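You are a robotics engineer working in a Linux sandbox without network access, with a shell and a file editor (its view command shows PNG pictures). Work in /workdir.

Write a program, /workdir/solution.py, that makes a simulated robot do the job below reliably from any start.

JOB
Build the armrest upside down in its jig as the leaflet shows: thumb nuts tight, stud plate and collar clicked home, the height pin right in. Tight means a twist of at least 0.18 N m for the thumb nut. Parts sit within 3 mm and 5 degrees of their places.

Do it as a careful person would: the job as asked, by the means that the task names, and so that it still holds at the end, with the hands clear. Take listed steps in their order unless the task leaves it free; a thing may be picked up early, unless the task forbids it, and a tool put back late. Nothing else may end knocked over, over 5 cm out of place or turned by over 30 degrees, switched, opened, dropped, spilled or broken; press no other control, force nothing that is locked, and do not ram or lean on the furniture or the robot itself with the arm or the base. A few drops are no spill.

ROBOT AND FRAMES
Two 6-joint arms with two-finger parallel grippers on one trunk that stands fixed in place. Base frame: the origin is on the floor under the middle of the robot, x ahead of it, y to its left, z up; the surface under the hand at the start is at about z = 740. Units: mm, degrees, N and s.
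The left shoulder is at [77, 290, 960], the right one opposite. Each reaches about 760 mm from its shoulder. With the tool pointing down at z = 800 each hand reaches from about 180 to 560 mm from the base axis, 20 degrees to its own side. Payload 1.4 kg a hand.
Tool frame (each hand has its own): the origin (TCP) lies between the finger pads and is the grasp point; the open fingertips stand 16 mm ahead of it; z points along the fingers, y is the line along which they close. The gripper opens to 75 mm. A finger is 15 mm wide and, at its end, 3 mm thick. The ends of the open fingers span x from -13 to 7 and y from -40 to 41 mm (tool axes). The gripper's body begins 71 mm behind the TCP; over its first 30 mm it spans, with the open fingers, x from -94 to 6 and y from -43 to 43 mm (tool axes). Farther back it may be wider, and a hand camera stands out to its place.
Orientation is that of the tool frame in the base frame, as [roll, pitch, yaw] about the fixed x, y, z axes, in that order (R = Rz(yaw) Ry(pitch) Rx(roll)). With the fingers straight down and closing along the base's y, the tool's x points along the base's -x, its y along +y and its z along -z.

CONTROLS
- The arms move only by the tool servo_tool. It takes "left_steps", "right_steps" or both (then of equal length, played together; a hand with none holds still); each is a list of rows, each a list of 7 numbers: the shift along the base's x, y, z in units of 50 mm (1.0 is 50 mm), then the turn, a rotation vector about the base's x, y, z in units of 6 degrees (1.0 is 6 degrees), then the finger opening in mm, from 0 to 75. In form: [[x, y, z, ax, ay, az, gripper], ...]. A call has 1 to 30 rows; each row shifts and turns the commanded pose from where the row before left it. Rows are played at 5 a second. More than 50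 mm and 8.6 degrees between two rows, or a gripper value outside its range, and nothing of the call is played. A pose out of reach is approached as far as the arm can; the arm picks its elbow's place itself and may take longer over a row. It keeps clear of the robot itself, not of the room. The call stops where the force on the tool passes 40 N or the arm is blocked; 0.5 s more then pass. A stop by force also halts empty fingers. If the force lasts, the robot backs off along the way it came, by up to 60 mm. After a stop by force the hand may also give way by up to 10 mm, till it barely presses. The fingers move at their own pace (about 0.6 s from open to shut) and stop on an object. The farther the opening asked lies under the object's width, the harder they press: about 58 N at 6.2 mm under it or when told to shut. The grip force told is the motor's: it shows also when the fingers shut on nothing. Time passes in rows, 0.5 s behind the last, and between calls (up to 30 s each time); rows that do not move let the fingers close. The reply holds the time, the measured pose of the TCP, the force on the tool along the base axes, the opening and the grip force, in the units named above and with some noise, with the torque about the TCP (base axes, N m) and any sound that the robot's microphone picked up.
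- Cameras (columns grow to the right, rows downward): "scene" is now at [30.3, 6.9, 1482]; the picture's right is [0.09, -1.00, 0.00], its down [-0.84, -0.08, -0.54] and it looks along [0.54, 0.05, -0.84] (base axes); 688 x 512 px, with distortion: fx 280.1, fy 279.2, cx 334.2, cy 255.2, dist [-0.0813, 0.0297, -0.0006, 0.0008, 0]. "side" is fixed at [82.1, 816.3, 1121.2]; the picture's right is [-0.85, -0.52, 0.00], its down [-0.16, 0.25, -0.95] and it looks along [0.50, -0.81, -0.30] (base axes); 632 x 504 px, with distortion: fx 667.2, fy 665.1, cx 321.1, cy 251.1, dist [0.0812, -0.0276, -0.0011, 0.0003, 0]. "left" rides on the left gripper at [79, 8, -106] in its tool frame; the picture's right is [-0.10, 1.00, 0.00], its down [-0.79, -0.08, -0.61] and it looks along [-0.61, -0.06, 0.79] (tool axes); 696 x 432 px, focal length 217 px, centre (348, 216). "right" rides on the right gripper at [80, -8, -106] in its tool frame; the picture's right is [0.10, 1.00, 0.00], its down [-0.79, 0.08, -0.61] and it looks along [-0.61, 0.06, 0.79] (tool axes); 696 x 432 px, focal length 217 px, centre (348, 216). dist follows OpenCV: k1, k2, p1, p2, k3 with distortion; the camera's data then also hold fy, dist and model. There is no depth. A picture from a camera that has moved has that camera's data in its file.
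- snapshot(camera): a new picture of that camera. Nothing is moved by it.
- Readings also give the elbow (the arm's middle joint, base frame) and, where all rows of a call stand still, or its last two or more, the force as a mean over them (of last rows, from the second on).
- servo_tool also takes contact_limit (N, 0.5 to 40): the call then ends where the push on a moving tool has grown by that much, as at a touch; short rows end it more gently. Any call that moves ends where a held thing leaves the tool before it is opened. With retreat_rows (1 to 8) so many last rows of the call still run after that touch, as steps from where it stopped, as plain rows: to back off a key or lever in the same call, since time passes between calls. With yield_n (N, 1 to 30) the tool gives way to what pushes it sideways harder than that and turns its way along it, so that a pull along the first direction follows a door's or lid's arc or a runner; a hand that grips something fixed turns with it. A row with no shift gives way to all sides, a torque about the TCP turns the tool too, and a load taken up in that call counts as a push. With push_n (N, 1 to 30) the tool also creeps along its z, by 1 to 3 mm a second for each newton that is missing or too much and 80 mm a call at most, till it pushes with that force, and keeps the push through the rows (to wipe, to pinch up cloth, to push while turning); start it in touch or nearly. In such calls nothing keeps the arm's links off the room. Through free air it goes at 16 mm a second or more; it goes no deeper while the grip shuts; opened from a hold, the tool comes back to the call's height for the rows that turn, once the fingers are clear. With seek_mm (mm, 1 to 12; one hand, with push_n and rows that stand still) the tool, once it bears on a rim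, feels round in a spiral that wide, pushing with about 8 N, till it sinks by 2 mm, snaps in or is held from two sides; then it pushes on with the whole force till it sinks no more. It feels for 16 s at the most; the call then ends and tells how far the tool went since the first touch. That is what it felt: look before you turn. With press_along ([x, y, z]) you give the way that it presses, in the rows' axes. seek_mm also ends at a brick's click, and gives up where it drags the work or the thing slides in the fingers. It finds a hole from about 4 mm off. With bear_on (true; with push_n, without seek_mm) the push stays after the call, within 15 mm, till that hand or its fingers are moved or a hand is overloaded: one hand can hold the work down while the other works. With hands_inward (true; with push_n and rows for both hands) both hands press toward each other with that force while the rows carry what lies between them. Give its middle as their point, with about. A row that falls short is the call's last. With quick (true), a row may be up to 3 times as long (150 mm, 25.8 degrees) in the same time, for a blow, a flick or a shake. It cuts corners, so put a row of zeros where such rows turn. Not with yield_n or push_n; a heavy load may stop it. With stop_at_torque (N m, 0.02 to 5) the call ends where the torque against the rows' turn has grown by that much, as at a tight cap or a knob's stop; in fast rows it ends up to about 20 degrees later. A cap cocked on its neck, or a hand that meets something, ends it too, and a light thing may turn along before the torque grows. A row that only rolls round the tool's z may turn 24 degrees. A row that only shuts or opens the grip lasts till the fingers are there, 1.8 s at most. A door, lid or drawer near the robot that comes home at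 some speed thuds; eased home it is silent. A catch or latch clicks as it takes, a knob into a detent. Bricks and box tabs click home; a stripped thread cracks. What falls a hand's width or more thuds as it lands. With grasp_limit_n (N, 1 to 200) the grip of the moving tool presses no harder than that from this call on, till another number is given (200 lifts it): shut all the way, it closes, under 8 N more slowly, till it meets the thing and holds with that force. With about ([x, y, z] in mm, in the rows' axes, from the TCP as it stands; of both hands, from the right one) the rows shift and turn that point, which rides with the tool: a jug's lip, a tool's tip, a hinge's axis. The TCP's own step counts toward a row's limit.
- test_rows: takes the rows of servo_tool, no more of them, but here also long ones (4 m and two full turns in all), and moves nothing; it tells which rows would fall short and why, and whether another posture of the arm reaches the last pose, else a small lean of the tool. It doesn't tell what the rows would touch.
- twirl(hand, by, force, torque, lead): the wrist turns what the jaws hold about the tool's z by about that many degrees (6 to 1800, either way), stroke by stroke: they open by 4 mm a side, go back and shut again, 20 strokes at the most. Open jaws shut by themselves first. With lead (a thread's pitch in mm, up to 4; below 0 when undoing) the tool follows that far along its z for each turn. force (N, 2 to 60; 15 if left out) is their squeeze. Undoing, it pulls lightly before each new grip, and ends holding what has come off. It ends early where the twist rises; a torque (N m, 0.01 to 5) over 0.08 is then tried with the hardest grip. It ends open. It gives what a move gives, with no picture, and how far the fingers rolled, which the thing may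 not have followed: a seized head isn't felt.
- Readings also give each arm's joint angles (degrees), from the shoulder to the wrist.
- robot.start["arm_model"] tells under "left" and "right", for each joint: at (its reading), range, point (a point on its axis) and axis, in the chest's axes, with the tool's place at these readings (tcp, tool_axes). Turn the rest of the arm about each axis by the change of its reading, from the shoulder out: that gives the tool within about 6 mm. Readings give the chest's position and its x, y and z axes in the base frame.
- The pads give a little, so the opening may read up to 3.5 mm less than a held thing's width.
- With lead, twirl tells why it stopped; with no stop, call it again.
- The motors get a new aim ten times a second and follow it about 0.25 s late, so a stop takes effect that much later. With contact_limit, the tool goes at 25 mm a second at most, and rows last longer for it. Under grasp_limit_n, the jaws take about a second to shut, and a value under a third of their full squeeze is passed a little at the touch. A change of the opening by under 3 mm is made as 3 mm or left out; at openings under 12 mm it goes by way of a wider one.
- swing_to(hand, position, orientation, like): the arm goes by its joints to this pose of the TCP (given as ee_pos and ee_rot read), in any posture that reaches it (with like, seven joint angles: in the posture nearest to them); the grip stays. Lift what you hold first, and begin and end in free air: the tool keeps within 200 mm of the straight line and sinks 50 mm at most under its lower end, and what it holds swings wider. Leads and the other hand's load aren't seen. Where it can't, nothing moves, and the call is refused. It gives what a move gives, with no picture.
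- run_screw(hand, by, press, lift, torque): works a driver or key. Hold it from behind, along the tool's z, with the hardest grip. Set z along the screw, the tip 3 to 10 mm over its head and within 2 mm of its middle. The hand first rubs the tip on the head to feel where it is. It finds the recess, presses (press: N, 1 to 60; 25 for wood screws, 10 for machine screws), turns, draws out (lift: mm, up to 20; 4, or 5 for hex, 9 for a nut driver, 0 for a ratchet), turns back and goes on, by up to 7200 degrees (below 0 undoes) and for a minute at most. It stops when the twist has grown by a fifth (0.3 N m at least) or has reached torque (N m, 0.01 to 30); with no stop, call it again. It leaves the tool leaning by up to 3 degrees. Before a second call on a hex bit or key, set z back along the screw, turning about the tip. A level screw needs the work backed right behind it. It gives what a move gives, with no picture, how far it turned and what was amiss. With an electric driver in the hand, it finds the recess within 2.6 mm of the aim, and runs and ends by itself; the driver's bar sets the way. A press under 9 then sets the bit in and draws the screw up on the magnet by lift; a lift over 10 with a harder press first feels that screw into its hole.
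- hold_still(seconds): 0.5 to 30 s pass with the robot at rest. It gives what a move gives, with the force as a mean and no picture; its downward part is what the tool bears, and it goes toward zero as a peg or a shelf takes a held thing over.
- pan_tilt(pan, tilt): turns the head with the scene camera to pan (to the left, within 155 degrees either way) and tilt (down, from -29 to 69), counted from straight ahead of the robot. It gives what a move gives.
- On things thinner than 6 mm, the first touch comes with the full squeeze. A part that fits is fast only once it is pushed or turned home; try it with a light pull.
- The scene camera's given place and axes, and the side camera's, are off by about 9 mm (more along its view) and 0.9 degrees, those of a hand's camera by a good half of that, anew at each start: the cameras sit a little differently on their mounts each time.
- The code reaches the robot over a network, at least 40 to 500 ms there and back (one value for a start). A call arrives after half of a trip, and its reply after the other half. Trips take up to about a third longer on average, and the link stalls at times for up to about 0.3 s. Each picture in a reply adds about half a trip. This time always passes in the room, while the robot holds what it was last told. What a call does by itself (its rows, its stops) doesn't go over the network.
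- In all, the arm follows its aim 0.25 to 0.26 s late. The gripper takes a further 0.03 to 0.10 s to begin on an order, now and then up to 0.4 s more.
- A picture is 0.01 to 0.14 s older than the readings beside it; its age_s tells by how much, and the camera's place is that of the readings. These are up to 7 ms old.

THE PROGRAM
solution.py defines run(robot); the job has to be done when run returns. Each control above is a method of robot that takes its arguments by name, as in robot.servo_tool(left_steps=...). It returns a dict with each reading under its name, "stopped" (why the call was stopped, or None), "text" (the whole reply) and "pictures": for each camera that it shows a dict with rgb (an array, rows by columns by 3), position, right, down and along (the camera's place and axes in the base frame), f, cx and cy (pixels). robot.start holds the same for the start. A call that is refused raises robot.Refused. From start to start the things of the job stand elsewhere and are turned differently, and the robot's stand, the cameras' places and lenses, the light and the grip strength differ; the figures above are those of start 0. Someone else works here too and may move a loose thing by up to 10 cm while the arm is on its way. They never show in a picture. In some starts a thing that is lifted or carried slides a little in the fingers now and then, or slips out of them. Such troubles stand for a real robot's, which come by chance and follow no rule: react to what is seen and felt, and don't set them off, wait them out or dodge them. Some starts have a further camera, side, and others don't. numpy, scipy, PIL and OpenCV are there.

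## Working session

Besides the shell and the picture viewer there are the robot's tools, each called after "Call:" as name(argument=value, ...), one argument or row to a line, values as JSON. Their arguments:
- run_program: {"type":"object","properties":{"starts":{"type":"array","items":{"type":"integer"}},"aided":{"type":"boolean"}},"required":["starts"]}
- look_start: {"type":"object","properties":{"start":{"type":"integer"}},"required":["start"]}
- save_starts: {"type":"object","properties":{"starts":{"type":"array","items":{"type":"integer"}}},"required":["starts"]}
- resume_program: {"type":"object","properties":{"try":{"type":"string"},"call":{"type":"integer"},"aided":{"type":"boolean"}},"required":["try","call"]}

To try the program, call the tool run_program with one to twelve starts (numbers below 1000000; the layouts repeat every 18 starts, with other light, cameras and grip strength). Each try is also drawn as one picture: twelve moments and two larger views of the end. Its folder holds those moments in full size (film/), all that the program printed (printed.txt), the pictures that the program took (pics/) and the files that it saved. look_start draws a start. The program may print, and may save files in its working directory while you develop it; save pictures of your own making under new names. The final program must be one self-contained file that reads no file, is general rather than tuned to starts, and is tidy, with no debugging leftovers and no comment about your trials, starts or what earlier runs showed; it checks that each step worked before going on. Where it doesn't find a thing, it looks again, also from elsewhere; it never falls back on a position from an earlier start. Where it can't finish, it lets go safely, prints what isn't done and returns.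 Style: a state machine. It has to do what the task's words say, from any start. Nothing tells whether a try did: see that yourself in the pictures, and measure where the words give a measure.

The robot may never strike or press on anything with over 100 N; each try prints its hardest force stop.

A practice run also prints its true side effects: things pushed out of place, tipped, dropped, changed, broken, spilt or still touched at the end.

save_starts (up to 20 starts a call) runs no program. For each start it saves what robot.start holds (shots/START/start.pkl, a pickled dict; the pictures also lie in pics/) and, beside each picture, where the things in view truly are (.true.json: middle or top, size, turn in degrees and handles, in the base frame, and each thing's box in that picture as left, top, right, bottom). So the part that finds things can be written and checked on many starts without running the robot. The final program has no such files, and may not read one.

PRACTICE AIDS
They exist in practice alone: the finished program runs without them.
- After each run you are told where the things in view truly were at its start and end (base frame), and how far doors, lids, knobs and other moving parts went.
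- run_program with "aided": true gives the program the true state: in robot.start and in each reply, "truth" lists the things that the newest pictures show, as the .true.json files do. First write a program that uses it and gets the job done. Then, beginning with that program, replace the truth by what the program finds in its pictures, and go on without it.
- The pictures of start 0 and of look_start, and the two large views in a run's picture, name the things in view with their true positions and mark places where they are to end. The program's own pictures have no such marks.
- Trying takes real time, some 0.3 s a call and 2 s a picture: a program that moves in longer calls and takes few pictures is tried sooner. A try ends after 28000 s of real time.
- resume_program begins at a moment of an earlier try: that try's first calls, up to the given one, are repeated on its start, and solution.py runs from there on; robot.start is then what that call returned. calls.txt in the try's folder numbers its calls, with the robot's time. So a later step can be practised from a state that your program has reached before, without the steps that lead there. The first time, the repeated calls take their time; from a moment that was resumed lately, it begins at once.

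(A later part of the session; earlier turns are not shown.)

```bash
cd /workdir; cat src/00_head.py src/10_geometry.py src/15_kinematics.py
```

```text
import copy
import os

os.environ.setdefault("OPENBLAS_NUM_THREADS", "1")

import cv2
import numpy as np
from scipy.spatial import ConvexHull
from scipy.spatial.transform import Rotation

cv2.setNumThreads(1)
# ---------------------------------------------------------------- rigid motions

X, Y, Z = np.eye(3)


def rot(axis, degrees):
    """Rotation matrix (or a stack of them) about a unit axis."""
    angle = np.radians(np.asarray(degrees, float))[..., None, None]
    cross = np.cross(np.eye(3), axis)
    return np.eye(3) + np.sin(angle) * cross + (1 - np.cos(angle)) * (cross @ cross)


def frame(turn=np.eye(3), place=(0, 0, 0)):
    """Homogeneous pose (or a stack of them)."""
    turn, place = np.asarray(turn, float), np.asarray(place, float)
    pose = np.zeros(np.broadcast_shapes(turn.shape[:-2], place.shape[:-1]) + (4, 4))
    pose[..., :3, :3], pose[..., :3, 3], pose[..., 3, 3] = turn, place, 1
    return pose


def shift(x=0.0, y=0.0, z=0.0):
    return frame(place=(x, y, z))


def inv(pose):
    turn = np.swapaxes(pose[..., :3, :3], -1, -2)
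    return frame(turn, -(turn @ pose[..., :3, 3:])[..., 0])


def carry(pose, points):
    """Points (n, 3) taken through a pose or a stack of poses."""
    return np.asarray(points, float) @ np.swapaxes(pose[..., :3, :3], -1, -2) + pose[..., None, :3, 3]


def unit(vector):
    vector = np.asarray(vector, float)
    return vector / np.maximum(np.linalg.norm(vector, axis=-1, keepdims=True), 1e-12)


def from_twist(twist):
    """Pose of a small motion [x, y, z in mm, rotation vector in degrees]."""
    twist = np.asarray(twist, float)
    return frame(Rotation.from_rotvec(twist[..., 3:], degrees=True).as_matrix(), twist[..., :3])


def to_twist(pose):
    turn = Rotation.from_matrix(pose[..., :3, :3]).as_rotvec(degrees=True)
    return np.concatenate([pose[..., :3, 3], turn], -1)


def apart(a, b):
    """Distance and angle between two poses."""
    twist = to_twist(inv(a) @ b)
    return np.linalg.norm(twist[..., :3], axis=-1), np.linalg.norm(twist[..., 3:], axis=-1)


def angle_between(a, b):
    return np.degrees(np.arccos(np.clip(np.sum(unit(a) * unit(b), -1), -1, 1)))


def turn_onto(a, b):
    """The shortest rotation that takes direction a to direction b."""
    axis = np.cross(a, b)
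    if np.linalg.norm(axis) < 1e-9:
        axis = np.cross(a, X if abs(a[0]) < 0.9 else Y)
    return rot(unit(axis), angle_between(a, b))


def turned_about(point, turn):
    return frame(turn, point - turn @ point)


# ---------------------------------------------------------------- shapes

class Solid:
    """A convex piece: the hull of some points."""

    def __init__(self, points, material=None):
        self.points = np.asarray(points, float)
        self.material = material
        planes = ConvexHull(self.points).equations
        self.planes = planes[np.unique(planes.round(4) + 0.0, axis=0, return_index=True)[1]]
        self.centre = (self.points.min(0) + self.points.max(0)) / 2
        self.half = self.points.max(0) - self.centre
        self.radius = np.linalg.norm(self.points - self.centre, axis=1).max()

    def moved(self, pose):
        return Solid(carry(pose, self.points), self.material)

    def height(self, points):
        """How far points lie outside (a lower bound; below 0 inside)."""
        return (points @ self.planes[:, :3].T + self.planes[:, 3]).max(-1)

    def edges(self):
        """Corner numbers and the two face normals of each edge."""
        on = np.abs(self.points @ self.planes[:, :3].T + self.planes[:, 3]) < 1e-3
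        shared = np.triu(on.T.astype(int) @ on, 1)
        for a, b in zip(*np.nonzero(shared >= 2)):
            corners = np.flatnonzero(on[:, a] & on[:, b])
            yield corners[0], corners[-1], self.planes[a, :3], self.planes[b, :3]


def box(xs, ys, zs, material=None):
    return Solid([(x, y, z) for x in xs for y in ys for z in zs], material)


def loft(*layers, material=None):
    """Hull of outlines at several heights: (outline, z), ..."""
    return Solid(np.vstack([np.c_[outline, np.full(len(outline), z)] for outline, z in layers]), material)


def prism(outline, low, high, material=None):
    return loft((outline, low), (outline, high), material=material)


def circle(radius, x=0.0, y=0.0, sides=24):
    angles = np.arange(sides) * 2 * np.pi / sides
    return np.c_[x + radius * np.cos(angles), y + radius * np.sin(angles)]


def rounded(length, width, radius, steps=5):
    """Outline of a rectangle with round corners."""
    arc = np.radians(np.linspace(0, 90, steps + 1))
    quarter = np.c_[length / 2 - radius + radius * np.cos(arc), width / 2 - radius + radius * np.sin(arc)]
    return np.vstack([quarter * sign for sign in ((1, 1), (-1, 1), (-1, -1), (1, -1))])


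def sleeve(outer, inner, low, high, material=None):
    """Four walls round a rectangular opening; outer and inner are (length, width)."""
    (a, b), (c, d) = np.divide(outer, 2), np.divide(inner, 2)
    return ([box((-a, a), (s * d, s * b), (low, high), material) for s in (1, -1)]
            + [box((s * c, s * a), (-d, d), (low, high), material) for s in (1, -1)])


def round_sleeve(outline, inner, low, high, material=None):
    """The same inside a rounded outline."""
    (a, b), side = np.divide(inner, 2), outline[:, 1].max()
    end = np.vstack([outline[outline[:, 0] > 0], [(a, side), (a, -side)]])
    return ([box((-a, a), (s * b, s * side), (low, high), material) for s in (1, -1)]
            + [prism(s * end, low, high, material) for s in (1, -1)])


def thinned(points, cell):
    """Numbers of the points that remain when one is kept in each cell of a grid."""
    return np.sort(np.unique(np.floor(points / cell + 0.37).astype(int), axis=0, return_index=True)[1])


def rim(centre, normal, radius):
    """The mouth of a bore, or a screw head: a circle drawn on a face."""
    return carry(frame(turn_onto(Z, np.asarray(normal, float)), centre),
                 np.c_[circle(radius, sides=12), np.zeros(12)]), np.asarray(normal, float)


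CREASE, CORNER, CURVED, DRAWN = range(4)


class Shape:
    """A union of convex solids, with sample points along the edges that a camera can see."""

    def __init__(self, solids, rims=(), step=2.0):
        self.solids = solids
        self.corners = np.vstack([s.points for s in solids] + [loop for loop, _ in rims])
        self.centre = (self.corners.min(0) + self.corners.max(0)) / 2
        self.half = self.corners.max(0) - self.centre
        self.radius = np.linalg.norm(self.corners - self.centre, axis=1).max()
        self.centres = np.array([s.centre for s in solids])
        self.radii = np.array([s.radius for s in solids])
        most = max(len(s.planes) for s in solids)
        self.planes = np.array([np.resize(s.planes, (most, 4)) for s in solids], np.float32)
        rows, first = [], 0
        for solid in solids:
            rows += [(first + i, first + j, a, b, CURVED if a @ b > 0.9 else CREASE) for i, j, a, b in solid.edges()]
            first += len(solid.points)
        for loop, normal in rims:
            rows += [(first + i, first + (i + 1) % len(loop), normal, normal, DRAWN) for i in range(len(loop))]
            first += len(loop)
        self._sample_edges(*map(np.array, zip(*rows)), step)
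        self.cloud = self.points[thinned(self.points, 1.5 * step)]

    def _sample_edges(self, start, end, side_a, side_b, kind, step):
        along = self.corners[end] - self.corners[start]
        length = np.linalg.norm(along, axis=1)
        count = np.maximum(1, np.round(length / step)).astype(int)
        edge = np.repeat(np.arange(len(count)), count)
        share = (np.arange(len(edge)) - np.repeat(np.cumsum(count) - count, count) + 0.5) / count[edge]
        points = self.corners[start][edge] + share[:, None] * along[edge]
        a, b, kind = side_a[edge], side_b[edge], kind[edge]
        cosine = np.sum(a * b, 1, keepdims=True)
        over_a = self.height(points + 0.03 * a - 0.15 * unit(b - cosine * a)) < 0
        over_b = self.height(points + 0.03 * b - 0.15 * unit(a - cosine * b)) < 0
        beyond = self.height(points + 0.1 * unit(a + b)) < 0
        hollow = (over_a ^ over_b) & beyond & (kind == CREASE)
        keep = hollow | ~(over_a | over_b | beyond)
        a, b = np.where((hollow & over_a)[:, None], -a, a), np.where((hollow & over_b)[:, None], -b, b)
        self.kind = np.where(hollow, CORNER, kind)[keep]
        self.points, self.side_a, self.side_b = points[keep], a[keep], b[keep]
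        self.tangent, self.length = unit(along)[edge][keep], (length / count)[edge][keep]
        self.ends, self.share = np.c_[start, end][edge][keep], share[keep]

    def height(self, points, limit=20.0):
        """How far points lie outside the shape, up to a limit (a lower bound; below 0 inside)."""
        flat = points.reshape(-1, 3)
        height = np.full(len(flat), float(limit))
        near = np.flatnonzero(np.all(np.abs(flat - self.centre) < self.half + limit, 1))
        flat = flat[near].T.copy()
        for solid in self.solids if len(near) else ():
            outside = np.maximum(np.abs(flat - solid.centre[:, None]) - solid.half[:, None], 0)
            outside = np.sqrt(np.sum(outside ** 2, 0))
            close = np.flatnonzero(outside < limit)
            if len(close):
                above = (solid.planes[:, :3] @ flat[:, close] + solid.planes[:, 3:]).max(0)
                above = np.where(outside[close] > 0, np.maximum(above, outside[close]), above)
                height[near[close]] = np.minimum(height[near[close]], above)
        return height.reshape(points.shape[:-1])

    def facing(self, eye):
        """Numbers of the edge samples that an eye would see if nothing were in the way."""
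        sight = unit(eye - self.points)
        a, b = np.sum(sight * self.side_a, 1), np.sum(sight * self.side_b, 1)
        shown = np.choose(self.kind, [(a > 0) | (b > 0), (a > 0) & (b > 0), a * b < 0, a > 0.25])
        return np.flatnonzero(shown)

    def hides(self, points, eye, grow=-0.2):
        """Which points the shape hides from the eye; all in the shape's own frame."""
        hidden = np.zeros(len(points), bool)
        ray = eye - points
        span = np.linalg.norm(ray, axis=1)
        way = ray / span[:, None]
        to_centre = self.centres - eye
        reach = np.clip(-way @ to_centre.T, 0, span[:, None])
        miss = np.sum(to_centre ** 2, 1) + reach * (reach + 2 * way @ to_centre.T)
        point, solid = np.nonzero(miss < (self.radii + max(grow, 0)) ** 2)
        if len(point):
            planes = self.planes[solid]
            height = np.einsum("npk,nk->np", planes[..., :3], points[point].astype(np.float32)) + planes[..., 3] - grow
            slope = np.einsum("npk,nk->np", planes[..., :3], ray[point].astype(np.float32))
            cut = -height / np.where(np.abs(slope) < 1e-6, 1e-6, slope)
            enter = np.where(slope <= -1e-6, cut, 0).max(1)
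            leave = np.where(slope > -1e-6, cut, 1).min(1)
            hidden[point[np.maximum(enter, 0) < np.minimum(leave, 1)]] = True
        return hidden
# ---------------------------------------------------------------- the arms

SIDES = {"left": 1, "right": -1}
SHOULDER, UPPER_ARM, FOREARM, FOREARM_BEND, WRIST = 20.0, 264.0, 252.2, 13.76, 74.0
WRIST_TO_TCP = np.array([44.0, 0.0, 166.3])
JOINT_RANGE = np.array([[-148, 148], [-88, 118], [2, 175], [-88, 88], [-88, 88], [-118, 118]], float)
DOWN = np.diag([-1.0, 1.0, -1.0])


def arm_base(side):
    return np.array([60.0, 300.0 * SIDES[side], 960.0])


def joints_of(side, reply):
    """The six moving joints: swing, shoulder, elbow, wrist pitch, wrist yaw and roll."""
    read, sign = reply[side + "_joint angles"], -SIDES[side]
    return np.array([sign * read[0], read[1], read[3], read[4], sign * (read[5] - 90), sign * read[6]])


def pose_of(side, reply):
    return frame(Rotation.from_euler("xyz", reply[side + "_ee_rot"], degrees=True).as_matrix(), reply[side + "_ee_pos"])


def joint_places(side, joints):
    """Shoulder, elbow, wrist pitch joint and wrist centre, for one set of joints or a stack."""
    slope = np.radians(np.cumsum(joints[..., 1:4], -1) - [0, FOREARM_BEND, 0])
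    links = np.array([UPPER_ARM, FOREARM, WRIST])
    out = SHOULDER + np.cumsum(np.insert(links * np.sin(slope), 0, 0, -1), -1)
    up = np.cumsum(np.insert(links * np.cos(slope), 0, 0, -1), -1)
    swing = np.radians(joints[..., :1])
    return arm_base(side) + np.stack([out * np.cos(swing), out * np.sin(swing), up], -1)


def tool_pose(side, joints):
    joints = np.asarray(joints, float)
    turn = (rot(Z, joints[..., 0]) @ rot(Y, joints[..., 1:4].sum(-1))
            @ rot(X, joints[..., 4]) @ rot(Z, joints[..., 5]))
    return frame(turn, joint_places(side, joints)[..., 3, :] + turn @ WRIST_TO_TCP)


def solve_joints(side, pose):
    """Joints for tool poses, and how far they keep from their limits (degrees; below 0 out of reach)."""
    turn = pose[..., :3, :3]
    wrist = pose[..., :3, 3] - turn @ WRIST_TO_TCP - arm_base(side)
    swing = np.degrees(np.arctan2(wrist[..., 1], wrist[..., 0]))
    local = rot(Z, -swing) @ turn
    pitch = np.arctan2(local[..., 0, 2], local[..., 2, 2]) % (2 * np.pi)
    out = np.hypot(wrist[..., 0], wrist[..., 1]) - SHOULDER - WRIST * np.sin(pitch)
    up = wrist[..., 2] - WRIST * np.cos(pitch)
    bend = np.arccos(np.clip((out ** 2 + up ** 2 - UPPER_ARM ** 2 - FOREARM ** 2) / (2 * UPPER_ARM * FOREARM), -1, 1))
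    shoulder = np.degrees(np.arctan2(out, up) - np.arctan2(FOREARM * np.sin(bend), UPPER_ARM + FOREARM * np.cos(bend)))
    elbow = np.degrees(bend) + FOREARM_BEND
    joints = np.stack([swing, shoulder, elbow, np.degrees(pitch) - shoulder - elbow,
                       -np.degrees(np.arcsin(np.clip(local[..., 1, 2], -1, 1))),
                       np.degrees(np.arctan2(local[..., 1, 0], local[..., 1, 1]))], -1)
    room = np.minimum(joints - JOINT_RANGE[:, 0], JOINT_RANGE[:, 1] - joints).min(-1)
    return joints, np.minimum(room, UPPER_ARM + FOREARM - np.hypot(out, up))


def twist_of_turns(pose, points, axes):
    """The tool's twist, in its own axes, for one degree about each of some axes (6 by n)."""
    back = np.swapaxes(pose[..., :3, :3], -1, -2)
    moved = np.radians(np.cross(axes, pose[..., None, :3, 3] - points))
    return np.concatenate([back @ np.swapaxes(moved, -1, -2), back @ np.swapaxes(axes, -1, -2)], -2)


def joint_slopes(side, joints):
    """The tool's twist for one degree of each joint."""
    pose, places = tool_pose(side, joints), joint_places(side, joints)
    swing = rot(Z, joints[..., 0])
    yaw = swing @ rot(Y, joints[..., 1:4].sum(-1))
    axes = np.stack([swing[..., 2]] + 3 * [swing[..., 1]] + [yaw[..., 0], pose[..., :3, 2]], -2)
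    points = np.insert(places[..., [0, 1, 2, 3, 3], :], 0, arm_base(side), -2)
    return twist_of_turns(pose, points, axes)


def link_balls(side, joints):
    """Centres and radii of balls that cover the arm from the shoulder to the wrist."""
    shoulder, elbow, pitch, centre = np.moveaxis(joint_places(side, joints), -2, 0)
    back = -(rot(Z, joints[..., 0]) @ rot(Y, joints[..., 1:4].sum(-1)))[..., 0]
    centres = ([shoulder + share * (elbow - shoulder) for share in (0, 0.25, 0.5, 0.75, 1)]
               + [elbow + share * (pitch - elbow) for share in (0.2, 0.4, 0.6, 0.8, 1)]
               + [(pitch + centre) / 2 + 20 * back, centre, centre + 50 * back])
    return np.stack(centres, -2), np.array([55, 45, 45, 45, 50, 70, 60, 50, 45, 45, 48, 42, 40.0])
```

```bash
cd /workdir; cat src/20_models.py
```

```text
# ---------------------------------------------------------------- the bench
# The bench frame has its origin on the table under the middle of the jig's nest, x to the back, z up.

TABLE_HEIGHT = 740.0
BOARD = 8.0
BOARDS = [((-59.6, 45.2), (-135, 135)), ((-120, 150), (165, 385)), ((-120, 150), (-405, -165))]
STUD = 66.0


def nest_block(inner, half):
    outline = ((inner, BOARD), (inner, 22.6), (inner + 2.9, 28), (inner + 12, 28), (inner + 12, BOARD))
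    return np.array([(u, v, z) for v in (-half, half) for u, z in outline])


def bench_shape():
    solids = [box(xs, ys, (0, BOARD), "wood") for xs, ys in BOARDS]
    screws = [rim((x, y, BOARD + 0.2), Z, 4.1) for xs, ys in BOARDS
              for x in np.add(xs, (8.8, -8.8)) for y in np.add(ys, (8.8, -8.8))]
    for sign in (1, -1):
        solids += [Solid(nest_block(29.8, 12) * [sign, 1, 1] + [0, y, 0], "wood") for y in (72, -72)]
        solids.append(Solid(nest_block(110.7, 14)[:, [1, 0, 2]] * [1, sign, 1], "wood"))
    solids += [wall.moved(shift(40.2, -350)) for wall in sleeve((40, 70), (13.1, 39.2), BOARD, 42, "wood")]
    solids += [prism(circle(2.7, -95, y, 16), BOARD, 12.8, "metal") for y in (-375, -315, -255, -195)]
    return Shape(solids, screws)


def rests_shape():
    """The bars under the glide strip and the forks under the pin."""
    solids = [box((79, 123), (y - 3, y + 3), (BOARD, 16), "wood") for y in (230, 320)]
    solids += [box((x - 2, x + 2), (-283, -267), (BOARD, 26), "wood") for x in (84, 104)]
    solids += [box((x - 2, x + 2), (y - 1.8, y + 1.8), (26, 32), "wood") for x in (84, 104) for y in (-281.2, -268.8)]
    return Shape(solids + [box((64, 74), (-279, -271), (BOARD, 18), "wood")])


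BENCH, RESTS = bench_shape(), rests_shape()
LEAFLET = Shape([Solid([(x, y, z) for y in (-210, 210) for x, z in ((0, 0), (153, 265), (193, 0))], "paper")], step=6)
ROOM = Shape([box((-2000, 2000), (-2000, 2000), (-200, 0)),
              box((-2000, 2000), (-2000, -535), (0, 2000)),
              box((410, 2000), (-2000, 2000), (0, 2000)),
              box((-140, 410), (445, 2000), (0, 110)),
              box((150, 410), (445, 2000), (0, 280))], step=2000)
STAND = Shape([box((-75, 157), (-410, 410), (868, 895)), prism(circle(55), 895, 1560)]
              + [prism(circle(55, 60, y), 895, 960) for y in (300, -300)], step=8)

# ---------------------------------------------------------------- the gripper

TIP = 16.0
# z, straight edge, back edge, inner face, outer face and outer face at the back edge of the finger on +y
FINGER_PROFILE = [(13.6, 6.2, -5.5, -0.3, 2.2, 2.9), (8.6, 5.9, -10.4, -0.2, 3.8, 3.6), (-4.4, 5.9, -22.0, 0.1, 5.4, 5.4),
                  (-22.4, 6.0, -37.9, 1.2, 11.3, 10.4), (-38.4, 6.0, -52.7, 2.3, 18.4, 18.4),
                  (-46.4, 6.1, -65.4, 2.8, 21.5, 20.8), (-52.4, 6.0, -92.1, 3.9, 24.4, 11.0),
                  (-60.4, 8.0, -91.7, 4.0, 23.0, 16.8)]


def finger_shape(sign, profile):
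    cuts = [[(front, sign * inner, z), (front, sign * outer, z), (back, sign * outer_back, z), (back, sign * inner, z)]
            for z, front, back, inner, outer, outer_back in profile]
    return Shape([Solid(a + b) for a, b in zip(cuts, cuts[1:])])


FINGERS = {sign: finger_shape(sign, FINGER_PROFILE) for sign in (1, -1)}
FINGER_ROOM = finger_shape(1, [(TIP, 7, -6, 0, 3, 3), (8.6, 7, -11, 0, 4, 4), (-4.4, 7, -22.5, 0, 6, 6), FINGER_PROFILE[3],
                               (-46.4, 7, -64, 2.8, 22, 22), (-53, 7, -94, 4, 25, 14), (-69, 10, -94, 4, 25, 20)])
PALM = [box((-96, 12), (-45, 45), (-91, -59)), box((-96, -68), (-18, 18), (-116, -91)),
        prism(circle(31, -44, sides=12), -200, -91)]
PALM_SHAPE = Shape(PALM, step=8)
BODY_ROOM = {side: Shape(PALM + [Solid([(x, y + sign * dy, z + dz) for x, dy, dz in ((-16, 0, 0), (80, 8, 10))
                                        for y in (-7, 7) for z in (-131, -117)]),
                                 box((68, 109), (sign * 8 - 16, sign * 8 + 16), (-134, -93))], step=5)
             for side, sign in SIDES.items()}


def hand_points(side, gap):
    finger = FINGER_ROOM.cloud + [0, gap / 2, 0]
    finger = np.vstack([finger[finger[:, 2] > -10], finger[finger[:, 2] <= -10][::3]])
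    return np.vstack([finger, finger * [1, -1, 1], BODY_ROOM[side].cloud[::2], FINGER_ROOM.corners[:4] + [0, gap / 2, 0],
                      (FINGER_ROOM.corners[:4] + [0, gap / 2, 0]) * [1, -1, 1], BODY_ROOM[side].corners])


def hand_height(side, gap, points, limit):
    """How far points (tool frame) lie from the gripper."""
    folded = np.stack([points[..., 0], np.abs(points[..., 1]) - gap / 2, points[..., 2]], -1)
    return np.minimum(FINGER_ROOM.height(folded, limit), BODY_ROOM[side].height(points, limit))


# ---------------------------------------------------------------- the parts
# Each part's frame has z up as it sits in the armrest, with the origin at its foot.

def pad_shape():
    outline = rounded(220, 58, 18)
    return Shape([prism(outline, 0, 20, "black")] + round_sleeve(outline, (180, 39.4), 20, 26, "black"))


def plate_shape():
    studs = [loft((circle(2.8, x, 0, 16), 14), (circle(2.8, x, 0, 16), 47), (circle(1.8, x, 0, 16), 48), material="metal")
             for x in (STUD, -STUD)]
    return Shape([prism(rounded(178, 38, 0.8, 1), 0, 14.1, "blue")] + studs)


def strip_shape():
    holes = [rim((x, 0, z), Z * sign, 3.7) for x in (STUD, -STUD) for z, sign in ((0, -1), (8, 1))]
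    return Shape([prism(rounded(170, 36, 5.2), 0, 8, "white")], holes)


def column_shape():
    solids = [prism(rounded(170, 36, 8.6), 0, 6, "black")] + sleeve((55.4, 29.3), (48.2, 22.1), 6, 96, "black")
    solids += [Solid([(sign * x, y, z) for y in (-2.1, 2.1) for x, z in ((27.7, 6), (44, 6), (27.7, 30))], "black")
               for sign in (1, -1)]
    holes = [rim((x, 0, 6), Z, 3.4) for x in (STUD, -STUD)] + [rim((0, sign * 14.65, 42.2), Y * sign, 4.0) for sign in (1, -1)]
    return Shape(solids, holes)


def spacer_shape():
    return Shape([prism(circle(11), 0, 8, "metal")], [rim((0, 0, z), Z * sign, 3.3) for z, sign in ((0, -1), (8, 1))])


def nut_shape():
    return Shape([prism(circle(6.9), 0, 11.9, "yellow"), prism(circle(13.1), 11.9, 24, "yellow")], [rim((0, 0, 0), -Z, 3.3)])


def liner_shape():
    solids = []
    for length, side, heights in ((23.1, 10.5, (0, 30.6)), (28, 15, (30.6, 40))):
        solids += [box((19.4, length), (-side, side), heights, "white")]
        solids += [box((0, 19.4), (sign * 6.55, sign * side), heights, "white") for sign in (1, -1)]
    return Shape(solids)


def collar_shape():
    outline = rounded(64, 38, 2.6, 2)
    return Shape(round_sleeve(outline, (41.5, 15.4), 18.3, 22, "grey") + round_sleeve(outline, (56.8, 30.8), 0, 18.3, "grey"))


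def bracket_shape():
    def oblong(a, b):
        return np.array([(x, y) for x in (-a, a) for y in (-b, b)])
    solids = [loft((oblong(17.6, 4.5), 0), (oblong(19, 5.9), 4.4), (oblong(19, 5.9), 126.9), material="metal"),
              prism(rounded(38, 91, 3.7, 3) + [0, 39.6], 126.9, 135, "metal")]
    holes = [rim((0, sign * 5.9, z), Y * sign, 4.6) for sign in (1, -1) for z in (18, 36)]
    holes += [rim((0, y, z), Z * sign, 3.3) for y in (40, 68) for z, sign in ((135, 1), (126.9, -1))]
    return Shape(solids, holes)


def pin_shape():
    shaft = loft((circle(2.6, sides=16), 0), (circle(4, sides=16), 2), (circle(4, sides=16), 34), material="metal")
    return Shape([prism(circle(11.8), 34, 48, "red"), shaft])


def grid(xs, ys, zs):
    return np.array([(x, y, z) for x in np.ravel(xs) for y in np.ravel(ys) for z in np.ravel(zs)], float)


class Kind:
    """A sort of part: its shape, where it can be pinched, and how it can lie on a table."""

    def __init__(self, name, shape, turns, weight, balance, pinches, rests):
        self.name, self.shape = name, shape
        self.round = turns > 2
        self.symmetries = frame(rot(Z, np.arange(turns) * 360 / turns))
        self.weight, self.balance = weight, np.array(balance, float)
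        self.pinches = pinches  # closing axis, width and the points that may lie just inside the fingertips
        self.rests = [unit(down) for down in rests]


PAD = Kind("arm pad", pad_shape(), 2, 2.0, (0, 0, 12),
           [(Y, 58, grid(np.arange(-80, 81, 16), 0, (9, 12, 16)))], [-Z, Z, Y])
PLATE = Kind("stud plate", plate_shape(), 2, 1.2, (0, 0, 9),
             [(Y, 38, grid(np.arange(-45, 46, 15), 0, (8, 12, 13.5, 15, 16.5))),
              (Z, 14.1, grid((-30, -15, 0, 15, 30), (-12, -4, 4, 12), 7.05))], [-Z, Y, (0, 0.74, 0.67)])
STRIP = Kind("glide strip", strip_shape(), 2, 0.5, (0, 0, 4),
             [(Y, 36, grid(np.arange(-48, 49, 12), 0, (4, 6, 7.5, 9, 10.5)))], [-Z, Y])
COLUMN = Kind("arm column", column_shape(), 2, 1.3, (0, 0, 32),
              [(Y, 29.3, grid((-12, 0, 12), 0, (45, 60, 75))), (X, 55.4, grid(0, 0, (45, 60, 75)))], [-Z, Y])
SPACER = Kind("spacer", spacer_shape(), 24, 0.1, (0, 0, 4),
              [(Y, 22, grid(0, 0, (4, 6, 7, 8, 9, 10)))], [-Z, Y])
NUT = Kind("thumb nut", nut_shape(), 24, 0.1, (0, 0, 15),
           [(Y, 26, grid(0, 0, (15, 18, 21)))], [-Z, Z, (0, 0.89, -0.46), Y])
LINER = Kind("slide liner", liner_shape(), 1, 0.2, (13.5, 0, 25),
             [(Y, 30, grid((9, 14, 19, 23), 0, (33, 35.5, 38))), (Y, 21, grid((9, 15), 0, (8, 16))),
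              (X, 28, grid(14, (-8, 0, 8), (33, 35.5, 38)))], [-Z, Z, -X, X, Y, -Y])
COLLAR = Kind("column collar", collar_shape(), 2, 0.3, (0, 0, 13),
              [(Y, 38, grid((-14, 0, 14), 0, (9, 12, 15))), (X, 64, grid(0, (-6, 0, 6), (9, 12, 15))),
               (Z, 22, grid((-14, 0, 14), (-12, 12), 11))], [-Z, Z, Y, X])
BRACKET = Kind("seat bracket", bracket_shape(), 1, 3.0, (0, 13, 85),
               [(X, 38, np.vstack([grid(0, (-3, 0, 3), (70, 85, 100, 112, 120, 128)), grid(0, (8, 18, 30), (128, 131, 134))])),
                (Y, 11.8, grid((-10, 0, 10), 0, (60, 75, 90))), (Z, 8.1, grid((-10, 0, 10), (30, 42, 54), 130.95))],
               [X, -X, (0, 0.85, -0.52), -Y, Z])
PIN = Kind("height pin", pin_shape(), 24, 0.2, (0, 0, 34),
           [(Y, 23.4, grid(0, 0, (39, 41.5, 44)))], [(0, 0.97, -0.23), Y, Z])
KINDS = [PAD, PLATE, STRIP, COLUMN, SPACER, SPACER, NUT, NUT, LINER, LINER, COLLAR, BRACKET, PIN]
```

```bash
cd /workdir; cat src/30_vision.py src/40_world.py
```

```text
# ---------------------------------------------------------------- pictures

def spread(mm, degrees):
    """Covariance of a pose from its standard deviations."""
    return np.diag(np.r_[np.broadcast_to(mm, 3), np.broadcast_to(degrees, 3)].astype(float) ** 2)


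def camera_pose(picture):
    """The camera's pose in the base frame as the picture gives it."""
    u, _, v = np.linalg.svd(np.c_[picture["right"], picture["down"], picture["along"]])
    return frame(u @ v, picture["position"])


class Node:
    """An uncertain pose; its covariance is in its own axes."""

    def __init__(self, pose, cov=None):
        self.pose = pose
        self.cov = cov


def chain_pose(chain):
    pose = np.eye(4)
    for node in chain:
        pose = pose @ node.pose
    return pose


class Body:
    """A shape at the end of a chain of nodes."""

    def __init__(self, shape, chain, trust=1.0, blur=0.0):
        self.shape, self.chain = shape, chain
        self.trust = trust  # weight of its edges in a fit; 0 for something that is only in the way
        self.blur = blur  # mm by which it is taken larger when it hides other things

    @property
    def pose(self):
        return chain_pose(self.chain)


class View:
    """A picture, the chain of nodes to its camera, and the bodies that stood in it."""

    def __init__(self, picture, chain, bodies=()):
        self.chain, self.bodies = chain, list(bodies)
        self.focal = np.array([picture["f"], picture.get("fy", picture["f"])], float)
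        self.middle = np.array([picture["cx"], picture["cy"]], float) - 0.5
        self.rgb = np.asarray(picture["rgb"])[..., :3]
        self.size = np.array(self.rgb.shape[1::-1])
        if "dist" in picture:
            lens = np.array([[self.focal[0], 0, self.middle[0]], [0, self.focal[1], self.middle[1]], [0, 0, 1]])
            maps = cv2.initUndistortRectifyMap(lens, np.array(picture["dist"], float), None, lens,
                                               tuple(self.size), cv2.CV_32FC1)
            self.rgb = cv2.remap(self.rgb, *maps, cv2.INTER_CUBIC, borderMode=cv2.BORDER_REPLICATE)
        self.smooth = cv2.GaussianBlur(self.rgb.astype(np.float32), (0, 0), 0.6)

    @property
    def pose(self):
        return chain_pose(self.chain)

    def without(self, parts):
        """The same picture with some parts only in the way."""
        view, doubtful = copy.copy(self), [part.body for part in parts]
        view.bodies = [Body(body.shape, body.chain, 0, 1) if body in doubtful else body for body in self.bodies]
        return view

    def pixels(self, seen):
        """Pixels of points given in the camera's axes."""
        return seen[..., :2] / np.maximum(seen[..., 2:], 1.0) * self.focal + self.middle

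    def project(self, points):
        return self.pixels(carry(inv(self.pose), points))

    def inside(self, pixels, margin=3):
        return np.all((pixels > margin) & (pixels < self.size - 1 - margin), -1)

    def on_plane(self, pixels, height):
        """Where the rays through pixels meet a level plane."""
        pose = self.pose
        rays = np.c_[(np.atleast_2d(pixels) - self.middle) / self.focal, np.ones(len(np.atleast_2d(pixels)))]
        rays = rays @ pose[:3, :3].T
        return pose[:3, 3] + rays * ((height - pose[2, 3]) / np.minimum(rays[:, 2], -1e-3))[:, None]

    def hidden(self, points, skip=None):
        """Which points (world frame) the bodies hide."""
        eye = self.pose[:3, 3]
        hidden = np.zeros(len(points), bool)
        for body in self.bodies:
            if body is not skip and not hidden.all():
                back = inv(body.pose)
                todo = np.flatnonzero(~hidden)
                hidden[todo] = body.shape.hides(carry(back, points[todo]), carry(back, [eye])[0], body.blur - 0.2)
        return hidden

    def outline(self, body, spacing=3.0):
        """Numbers and weights of the body's edge samples that show in this picture."""
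        shape, local = body.shape, inv(self.pose) @ body.pose
        eye = inv(local)[:3, 3]
        index = shape.facing(eye)
        seen = carry(local, shape.points[index])
        pixels = self.pixels(seen)
        tip = self.pixels(seen + shape.tangent[index] @ local[:3, :3].T * shape.length[index, None])
        drawn = np.linalg.norm(tip - pixels, axis=1) * ((seen[:, 2] > 20) & self.inside(pixels))
        total = np.floor(np.cumsum(np.minimum(drawn, spacing)) / spacing)
        keep = np.diff(total, prepend=0) > 0
        index, weight = index[keep], np.maximum(drawn[keep], spacing)
        keep = ~shape.hides(shape.points[index], eye)
        index, weight = index[keep], weight[keep]
        keep = ~self.hidden(carry(body.pose, shape.points[index]), skip=body)
        return index[keep], np.minimum(weight[keep], 6.0)

    def contrast(self, pixels, normals, reach):
        """Strength of the edges met along each normal, at whole pixels from -reach to reach."""
        steps = np.arange(-reach - 0.5, reach + 1)
        line = pixels[:, None] + steps[:, None] * normals[:, None]
        across = np.c_[-normals[:, 1], normals[:, 0]][:, None]
        colour = sum(cv2.remap(self.smooth, (line + k * across).astype(np.float32), None, cv2.INTER_LINEAR,
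                               borderMode=cv2.BORDER_REPLICATE) for k in (-1.3, 0, 1.3)) / 3
        change = np.diff(colour, axis=1)
        grey = change.mean(2, keepdims=True)
        slope = np.sqrt(grey[..., 0] ** 2 + 2.0 * np.mean((change - grey) ** 2, 2))
        level = colour.mean(2)
        level = np.minimum.reduce([np.roll(level, k, 1) for k in (-2, -1, 0, 1)])[:, :-1]
        return slope, 1.0 + 0.02 * level


class Match:
    """The edges found near one body's outline in one picture."""

    def __init__(self, view, body, reach, spacing=3.0):
        self.view, self.body, self.reach = view, body, reach
        self.index, self.weight = view.outline(body, spacing)
        if not len(self.index):
            return
        local = inv(view.pose) @ body.pose
        seen = carry(local, body.shape.points[self.index])
        self.pixels = view.pixels(seen)
        along = unit(view.pixels(seen + 0.1 * body.shape.tangent[self.index] @ local[:3, :3].T) - self.pixels)
        self.normals = np.c_[along[:, 1], -along[:, 0]]
        slope, noise = view.contrast(self.pixels, self.normals, reach + 1)
        before, here, after = slope[:, :-2], slope[:, 1:-1], slope[:, 2:]
        peak = (here >= before) & (here > after)
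        self.place = np.arange(-reach, reach + 1) + peak * 0.5 * (before - after) / np.minimum(before - 2 * here + after, -1e-6)
        ratio = (here / noise[:, 1:-1]) ** 2
        self.strength = peak * ratio / (ratio + 2.0) * np.minimum(1, 0.5 + here / (cv2.dilate(here, np.ones((1, 7))) + 1e-6)) ** 2

    def linear(self):
        """Offsets of the outline along the normals since matching, and their derivatives by node."""
        view, body = self.view, self.body
        back = inv(view.pose)
        seen = carry(back @ body.pose, body.shape.points[self.index])
        offset = np.sum((view.pixels(seen) - self.pixels) * self.normals, 1)
        scaled = self.normals * view.focal / seen[:, 2:]
        self.push = np.c_[scaled, -np.sum(scaled * seen[:, :2], 1) / seen[:, 2]]
        slopes = {}
        for chain, other, sign in ((body.chain, view.chain, 1), (view.chain, body.chain, -1)):
            pose = back
            for node in chain:
                pose = pose @ node.pose
                if node not in other:
                    moment = np.radians(np.cross(seen - pose[:3, 3], self.push))
                    slopes[node] = sign * np.c_[self.push @ pose[:3, :3], moment @ pose[:3, :3]]
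        return offset, slopes

    def nearest(self, offset, width):
        """For each sample the miss to the likeliest edge, and how much that edge counts."""
        miss = self.place - offset[:, None]
        vote = self.strength * np.exp(-0.5 * (miss / width) ** 2)
        best = vote.argmax(1)[:, None]
        return np.take_along_axis(miss, best, 1)[:, 0], np.take_along_axis(vote, best, 1)[:, 0]

    def field(self, width):
        """The best vote at every whole offset, less what any offset would get."""
        grid = np.arange(-self.reach, self.reach + 1)
        vote = self.strength.copy()
        for k in range(1, int(2.5 * width) + 1):
            faded = self.strength * np.exp(-0.5 * (k / width) ** 2)
            vote[:, k:] = np.maximum(vote[:, k:], faded[:, :-k])
            vote[:, :-k] = np.maximum(vote[:, :-k], faded[:, k:])
        return (vote - vote.mean(1, keepdims=True)) * (np.abs(grid) < self.reach)


class Fit:
    """Adjusts some nodes until the outlines of the bodies lie on the edges in the pictures."""

    PIXEL_NOISE = 0.5
    COHERENCE = 25.0  # pixels of outline that count as one independent measurement

    def __init__(self, views, nodes):
        self.views, self.nodes = views, list(nodes)
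        self.prior = [node.pose.copy() for node in self.nodes]
        self.prior_cov = np.zeros((6 * len(self.nodes),) * 2)
        for k, node in enumerate(self.nodes):
            self.prior_cov[6 * k:6 * k + 6, 6 * k:6 * k + 6] = node.cov
        self.prior_info = np.linalg.inv(self.prior_cov)
        self.cov = self.prior_cov

    def matches(self, reach, spacing=3.0):
        free = set(self.nodes)
        found = [Match(view, body, reach, spacing) for view in self.views for body in view.bodies
                 if body.trust and free & (set(view.chain) ^ set(body.chain))]
        return [match for match in found if len(match.index)]

    def jacobian(self, match):
        offset, slopes = match.linear()
        return offset, np.hstack([slopes.get(node, np.zeros((len(offset), 6))) for node in self.nodes])

    def strain(self):
        return np.concatenate([to_twist(inv(prior) @ node.pose) for prior, node in zip(self.prior, self.nodes)])

    def apply(self, step):
        for node, twist in zip(self.nodes, step.reshape(-1, 6)):
            node.pose = node.pose @ from_twist(twist)

    def capture(self, reach, tries=1500):
        """Random search within the priors, for outlines that may be many pixels off."""
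        matches = self.matches(reach, spacing=8.0)
        if not matches:
            return
        slopes = np.vstack([self.jacobian(match)[1] for match in matches]).astype(np.float32)
        weight = np.concatenate([match.weight * match.body.trust for match in matches]).astype(np.float32)
        first = np.arange(len(weight)) * (2 * reach + 1) + reach
        dice, strain = np.random.default_rng(0), self.strain()
        root = np.linalg.cholesky(self.prior_cov)
        cloud = dice.standard_normal((tries, len(root))) @ root.T * dice.uniform(0.3, 1.3, (tries, 1))
        for width in np.geomspace(max(reach / 7, 1.5), 1.2, 6):
            field = np.vstack([match.field(width) for match in matches]).astype(np.float32).ravel()
            offsets = np.clip(np.rint(cloud.astype(np.float32) @ slopes.T), -reach, reach).astype(np.int32)
            total = cloud + strain
            score = field[first + offsets] @ weight - 4 * np.sum(total @ self.prior_info * total, 1)
            best = cloud[np.argsort(-score)[:tries // 30]]
            pick = dice.integers(len(best), size=(3, tries // 2))
            cloud = np.vstack([best, best[pick[0] // 3] + dice.uniform(0.1, 0.7, (tries // 2, 1)) * (best[pick[1]] - best[pick[2]])])
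        self.apply(best[0])

    def settle(self, rounds=((5, (2.5, 1.8, 1.3)), (3, (1.2, 0.9, 0.8)))):
        """Gauss-Newton steps; each round looks for the edges anew within its reach."""
        for reach, widths in rounds:
            matches = self.matches(reach)
            for width in widths:
                info = self.prior_info.copy()
                pull = -self.prior_info @ self.strain()
                for match in matches:
                    offset, slopes = self.jacobian(match)
                    miss, vote = match.nearest(offset, width)
                    weight = vote * match.weight * match.body.trust / (self.COHERENCE * self.PIXEL_NOISE ** 2)
                    info += slopes.T @ (weight[:, None] * slopes)
                    pull += slopes.T @ (weight * miss)
                self.cov = np.linalg.inv(info)
                self.apply(self.cov @ pull)
        return self

    def cov_of(self, node):
        k = 6 * self.nodes.index(node)
        return self.cov[k:k + 6, k:k + 6]


def support(views, body):
    """Pixels of the body's outline that show in the views, and the share of them that lies on edges."""
    shown = found = 0.0
    for view in views:
        match = Match(view, body, 3)
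        if len(match.index):
            shown += match.weight.sum()
            found += match.weight @ match.nearest(np.zeros(len(match.index)), 0.8)[1]
    return shown, found / max(shown, 1.0)
# ---------------------------------------------------------------- what is known of the bench

class Probe:
    """Something that rides with the tool, ready to be tested against other bodies."""

    def __init__(self, points, height):
        self.points, self.height = points, height
        self.middle = (points.min(0) + points.max(0)) / 2
        self.radius = np.linalg.norm(points - self.middle, axis=1).max()

    @classmethod
    def of_hand(cls, side, gap):
        return cls(hand_points(side, gap), lambda points, limit: hand_height(side, gap, points, limit))

    @classmethod
    def of_shape(cls, shape, pose=np.eye(4)):
        return cls(carry(pose, shape.cloud), lambda points, limit: shape.height(carry(inv(pose), points), limit))

    def clearance(self, poses, bodies, limit=20.0):
        """The least distance to the bodies at each pose, up to a limit."""
        least = np.full(len(poses), float(limit))
        for body in bodies:
            shape, local = body.shape, inv(body.pose) @ poses
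            middles = carry(local, [self.middle])[:, 0]
            near = np.flatnonzero(shape.height(middles, self.radius + limit) < self.radius + limit)
            for first in range(0, len(near), 48):
                some = near[first:first + 48]
                least[some] = np.minimum(least[some], shape.height(carry(local[some], self.points), limit).min(1))
                reach = np.linalg.norm(shape.cloud - middles[some, None], axis=2) < self.radius + limit
                cloud = shape.cloud[reach.any(0)]
                if len(cloud):
                    least[some] = np.minimum(least[some], self.height(carry(inv(local[some]), cloud), limit).min(1))
        return least


class Part:
    """One loose part; it has a body while it is known where it lies."""

    def __init__(self, kind):
        self.kind = kind
        self.body = None
        self.seated = False

    @property
    def node(self):
        return self.body.chain[-1]

    @property
    def pose(self):
        return self.body.pose

    @property
    def middle(self):
        return carry(self.pose, [self.kind.shape.centre])[0]

    def put(self, pose, cov):
        self.body = Body(self.kind.shape, [Node(pose, cov)])


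class World:
    """The bench with all that stands on it, in the bench frame."""

    def __init__(self, base):
        self.base = base
        self.bench = Body(BENCH, [])
        self.rests = Body(RESTS, [], trust=0, blur=1)
        self.room = Body(ROOM, [])
        self.stand = Body(STAND, [Node(base)], trust=0, blur=8)
        self.leaflet = Body(LEAFLET, [Node(shift(190, -25), spread((25, 30, 0.1), (0.05, 0.05, 3)))], trust=0.3)
        self.unknown = [Body(Shape([box((-600, 400), (-600, 600), (0, 115))], step=2000), [])]
        self.parts = [Part(kind) for kind in KINDS]

    def lying(self, but=()):
        return [part for part in self.parts if part.body and part not in but]

    def in_sight(self):
        return [self.bench, self.rests, self.leaflet, self.stand] + [part.body for part in self.lying()]

    def obstacles(self, but=()):
        return ([self.room, self.bench, self.rests, self.leaflet, self.stand] + self.unknown
                + [part.body for part in self.lying(but)])


def log_colour(rgb):
    return np.log(np.asarray(rgb, np.float32) + 4)


def find_bench(picture):
    """The pose of the robot's base in the bench frame, from the three boards in a scene picture."""
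    camera = Node(camera_pose(picture), spread(9, 1))
    view, cell, half = View(picture, [camera]), 8.0, 60
    ground = grid(np.arange(-500, 1500, cell), np.arange(-1200, 1200, cell), TABLE_HEIGHT + BOARD).reshape(250, 300, 3)
    colour = log_colour(view.smooth)
    warmth = cv2.remap(colour[..., 0] - colour[..., 2], view.project(ground).astype(np.float32), None,
                       cv2.INTER_LINEAR, borderMode=cv2.BORDER_REPLICATE)
    warmth = np.clip(warmth, *np.percentile(warmth, (5, 99))).astype(np.float32)
    patch = grid(*2 * [np.arange(-half, half + 1) * cell], BOARD / 2).reshape(2 * half + 1, 2 * half + 1, 3)
    best = []
    for yaw in np.arange(-90, 91, 3.0):
        height = BENCH.height(patch @ rot(Z, yaw), 60)
        wood, around = height <= 0, (height > 4) & (height < 50)
        template = wood / wood.sum() - around / around.sum()
        score = cv2.matchTemplate(warmth, template.astype(np.float32), cv2.TM_CCORR)
        middles = ground[half:-half, half:-half]
        score -= np.maximum(np.linalg.norm(middles[..., :2], axis=2) - 650, 0) * 1e-3
        i, j = np.unravel_index(score.argmax(), score.shape)
        best.append((score[i, j], yaw, *middles[i, j, :2]))
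    _, yaw, x, y = max(best)
    bench = Node(frame(rot(Z, yaw), (x, y, TABLE_HEIGHT)), spread((8, 8, 0.01), (0.01, 0.01, 2)))
    view.bodies = [Body(BENCH, [bench])]
    fit = Fit([view], [camera, bench])
    fit.capture(8)
    fit.settle()
    if support([view], view.bodies[0])[1] < 0.3:
        return None
    world = World(inv(bench.pose))
    view.chain, view.bodies = [Node(world.base @ camera.pose)], [world.leaflet]
    fit = Fit([view], world.leaflet.chain)
    fit.capture(26, tries=3000)
    fit.settle()
    world.leaflet.chain[0].cov = spread((4, 4, 0.1), (0.05, 0.05, 1))
    return world
```

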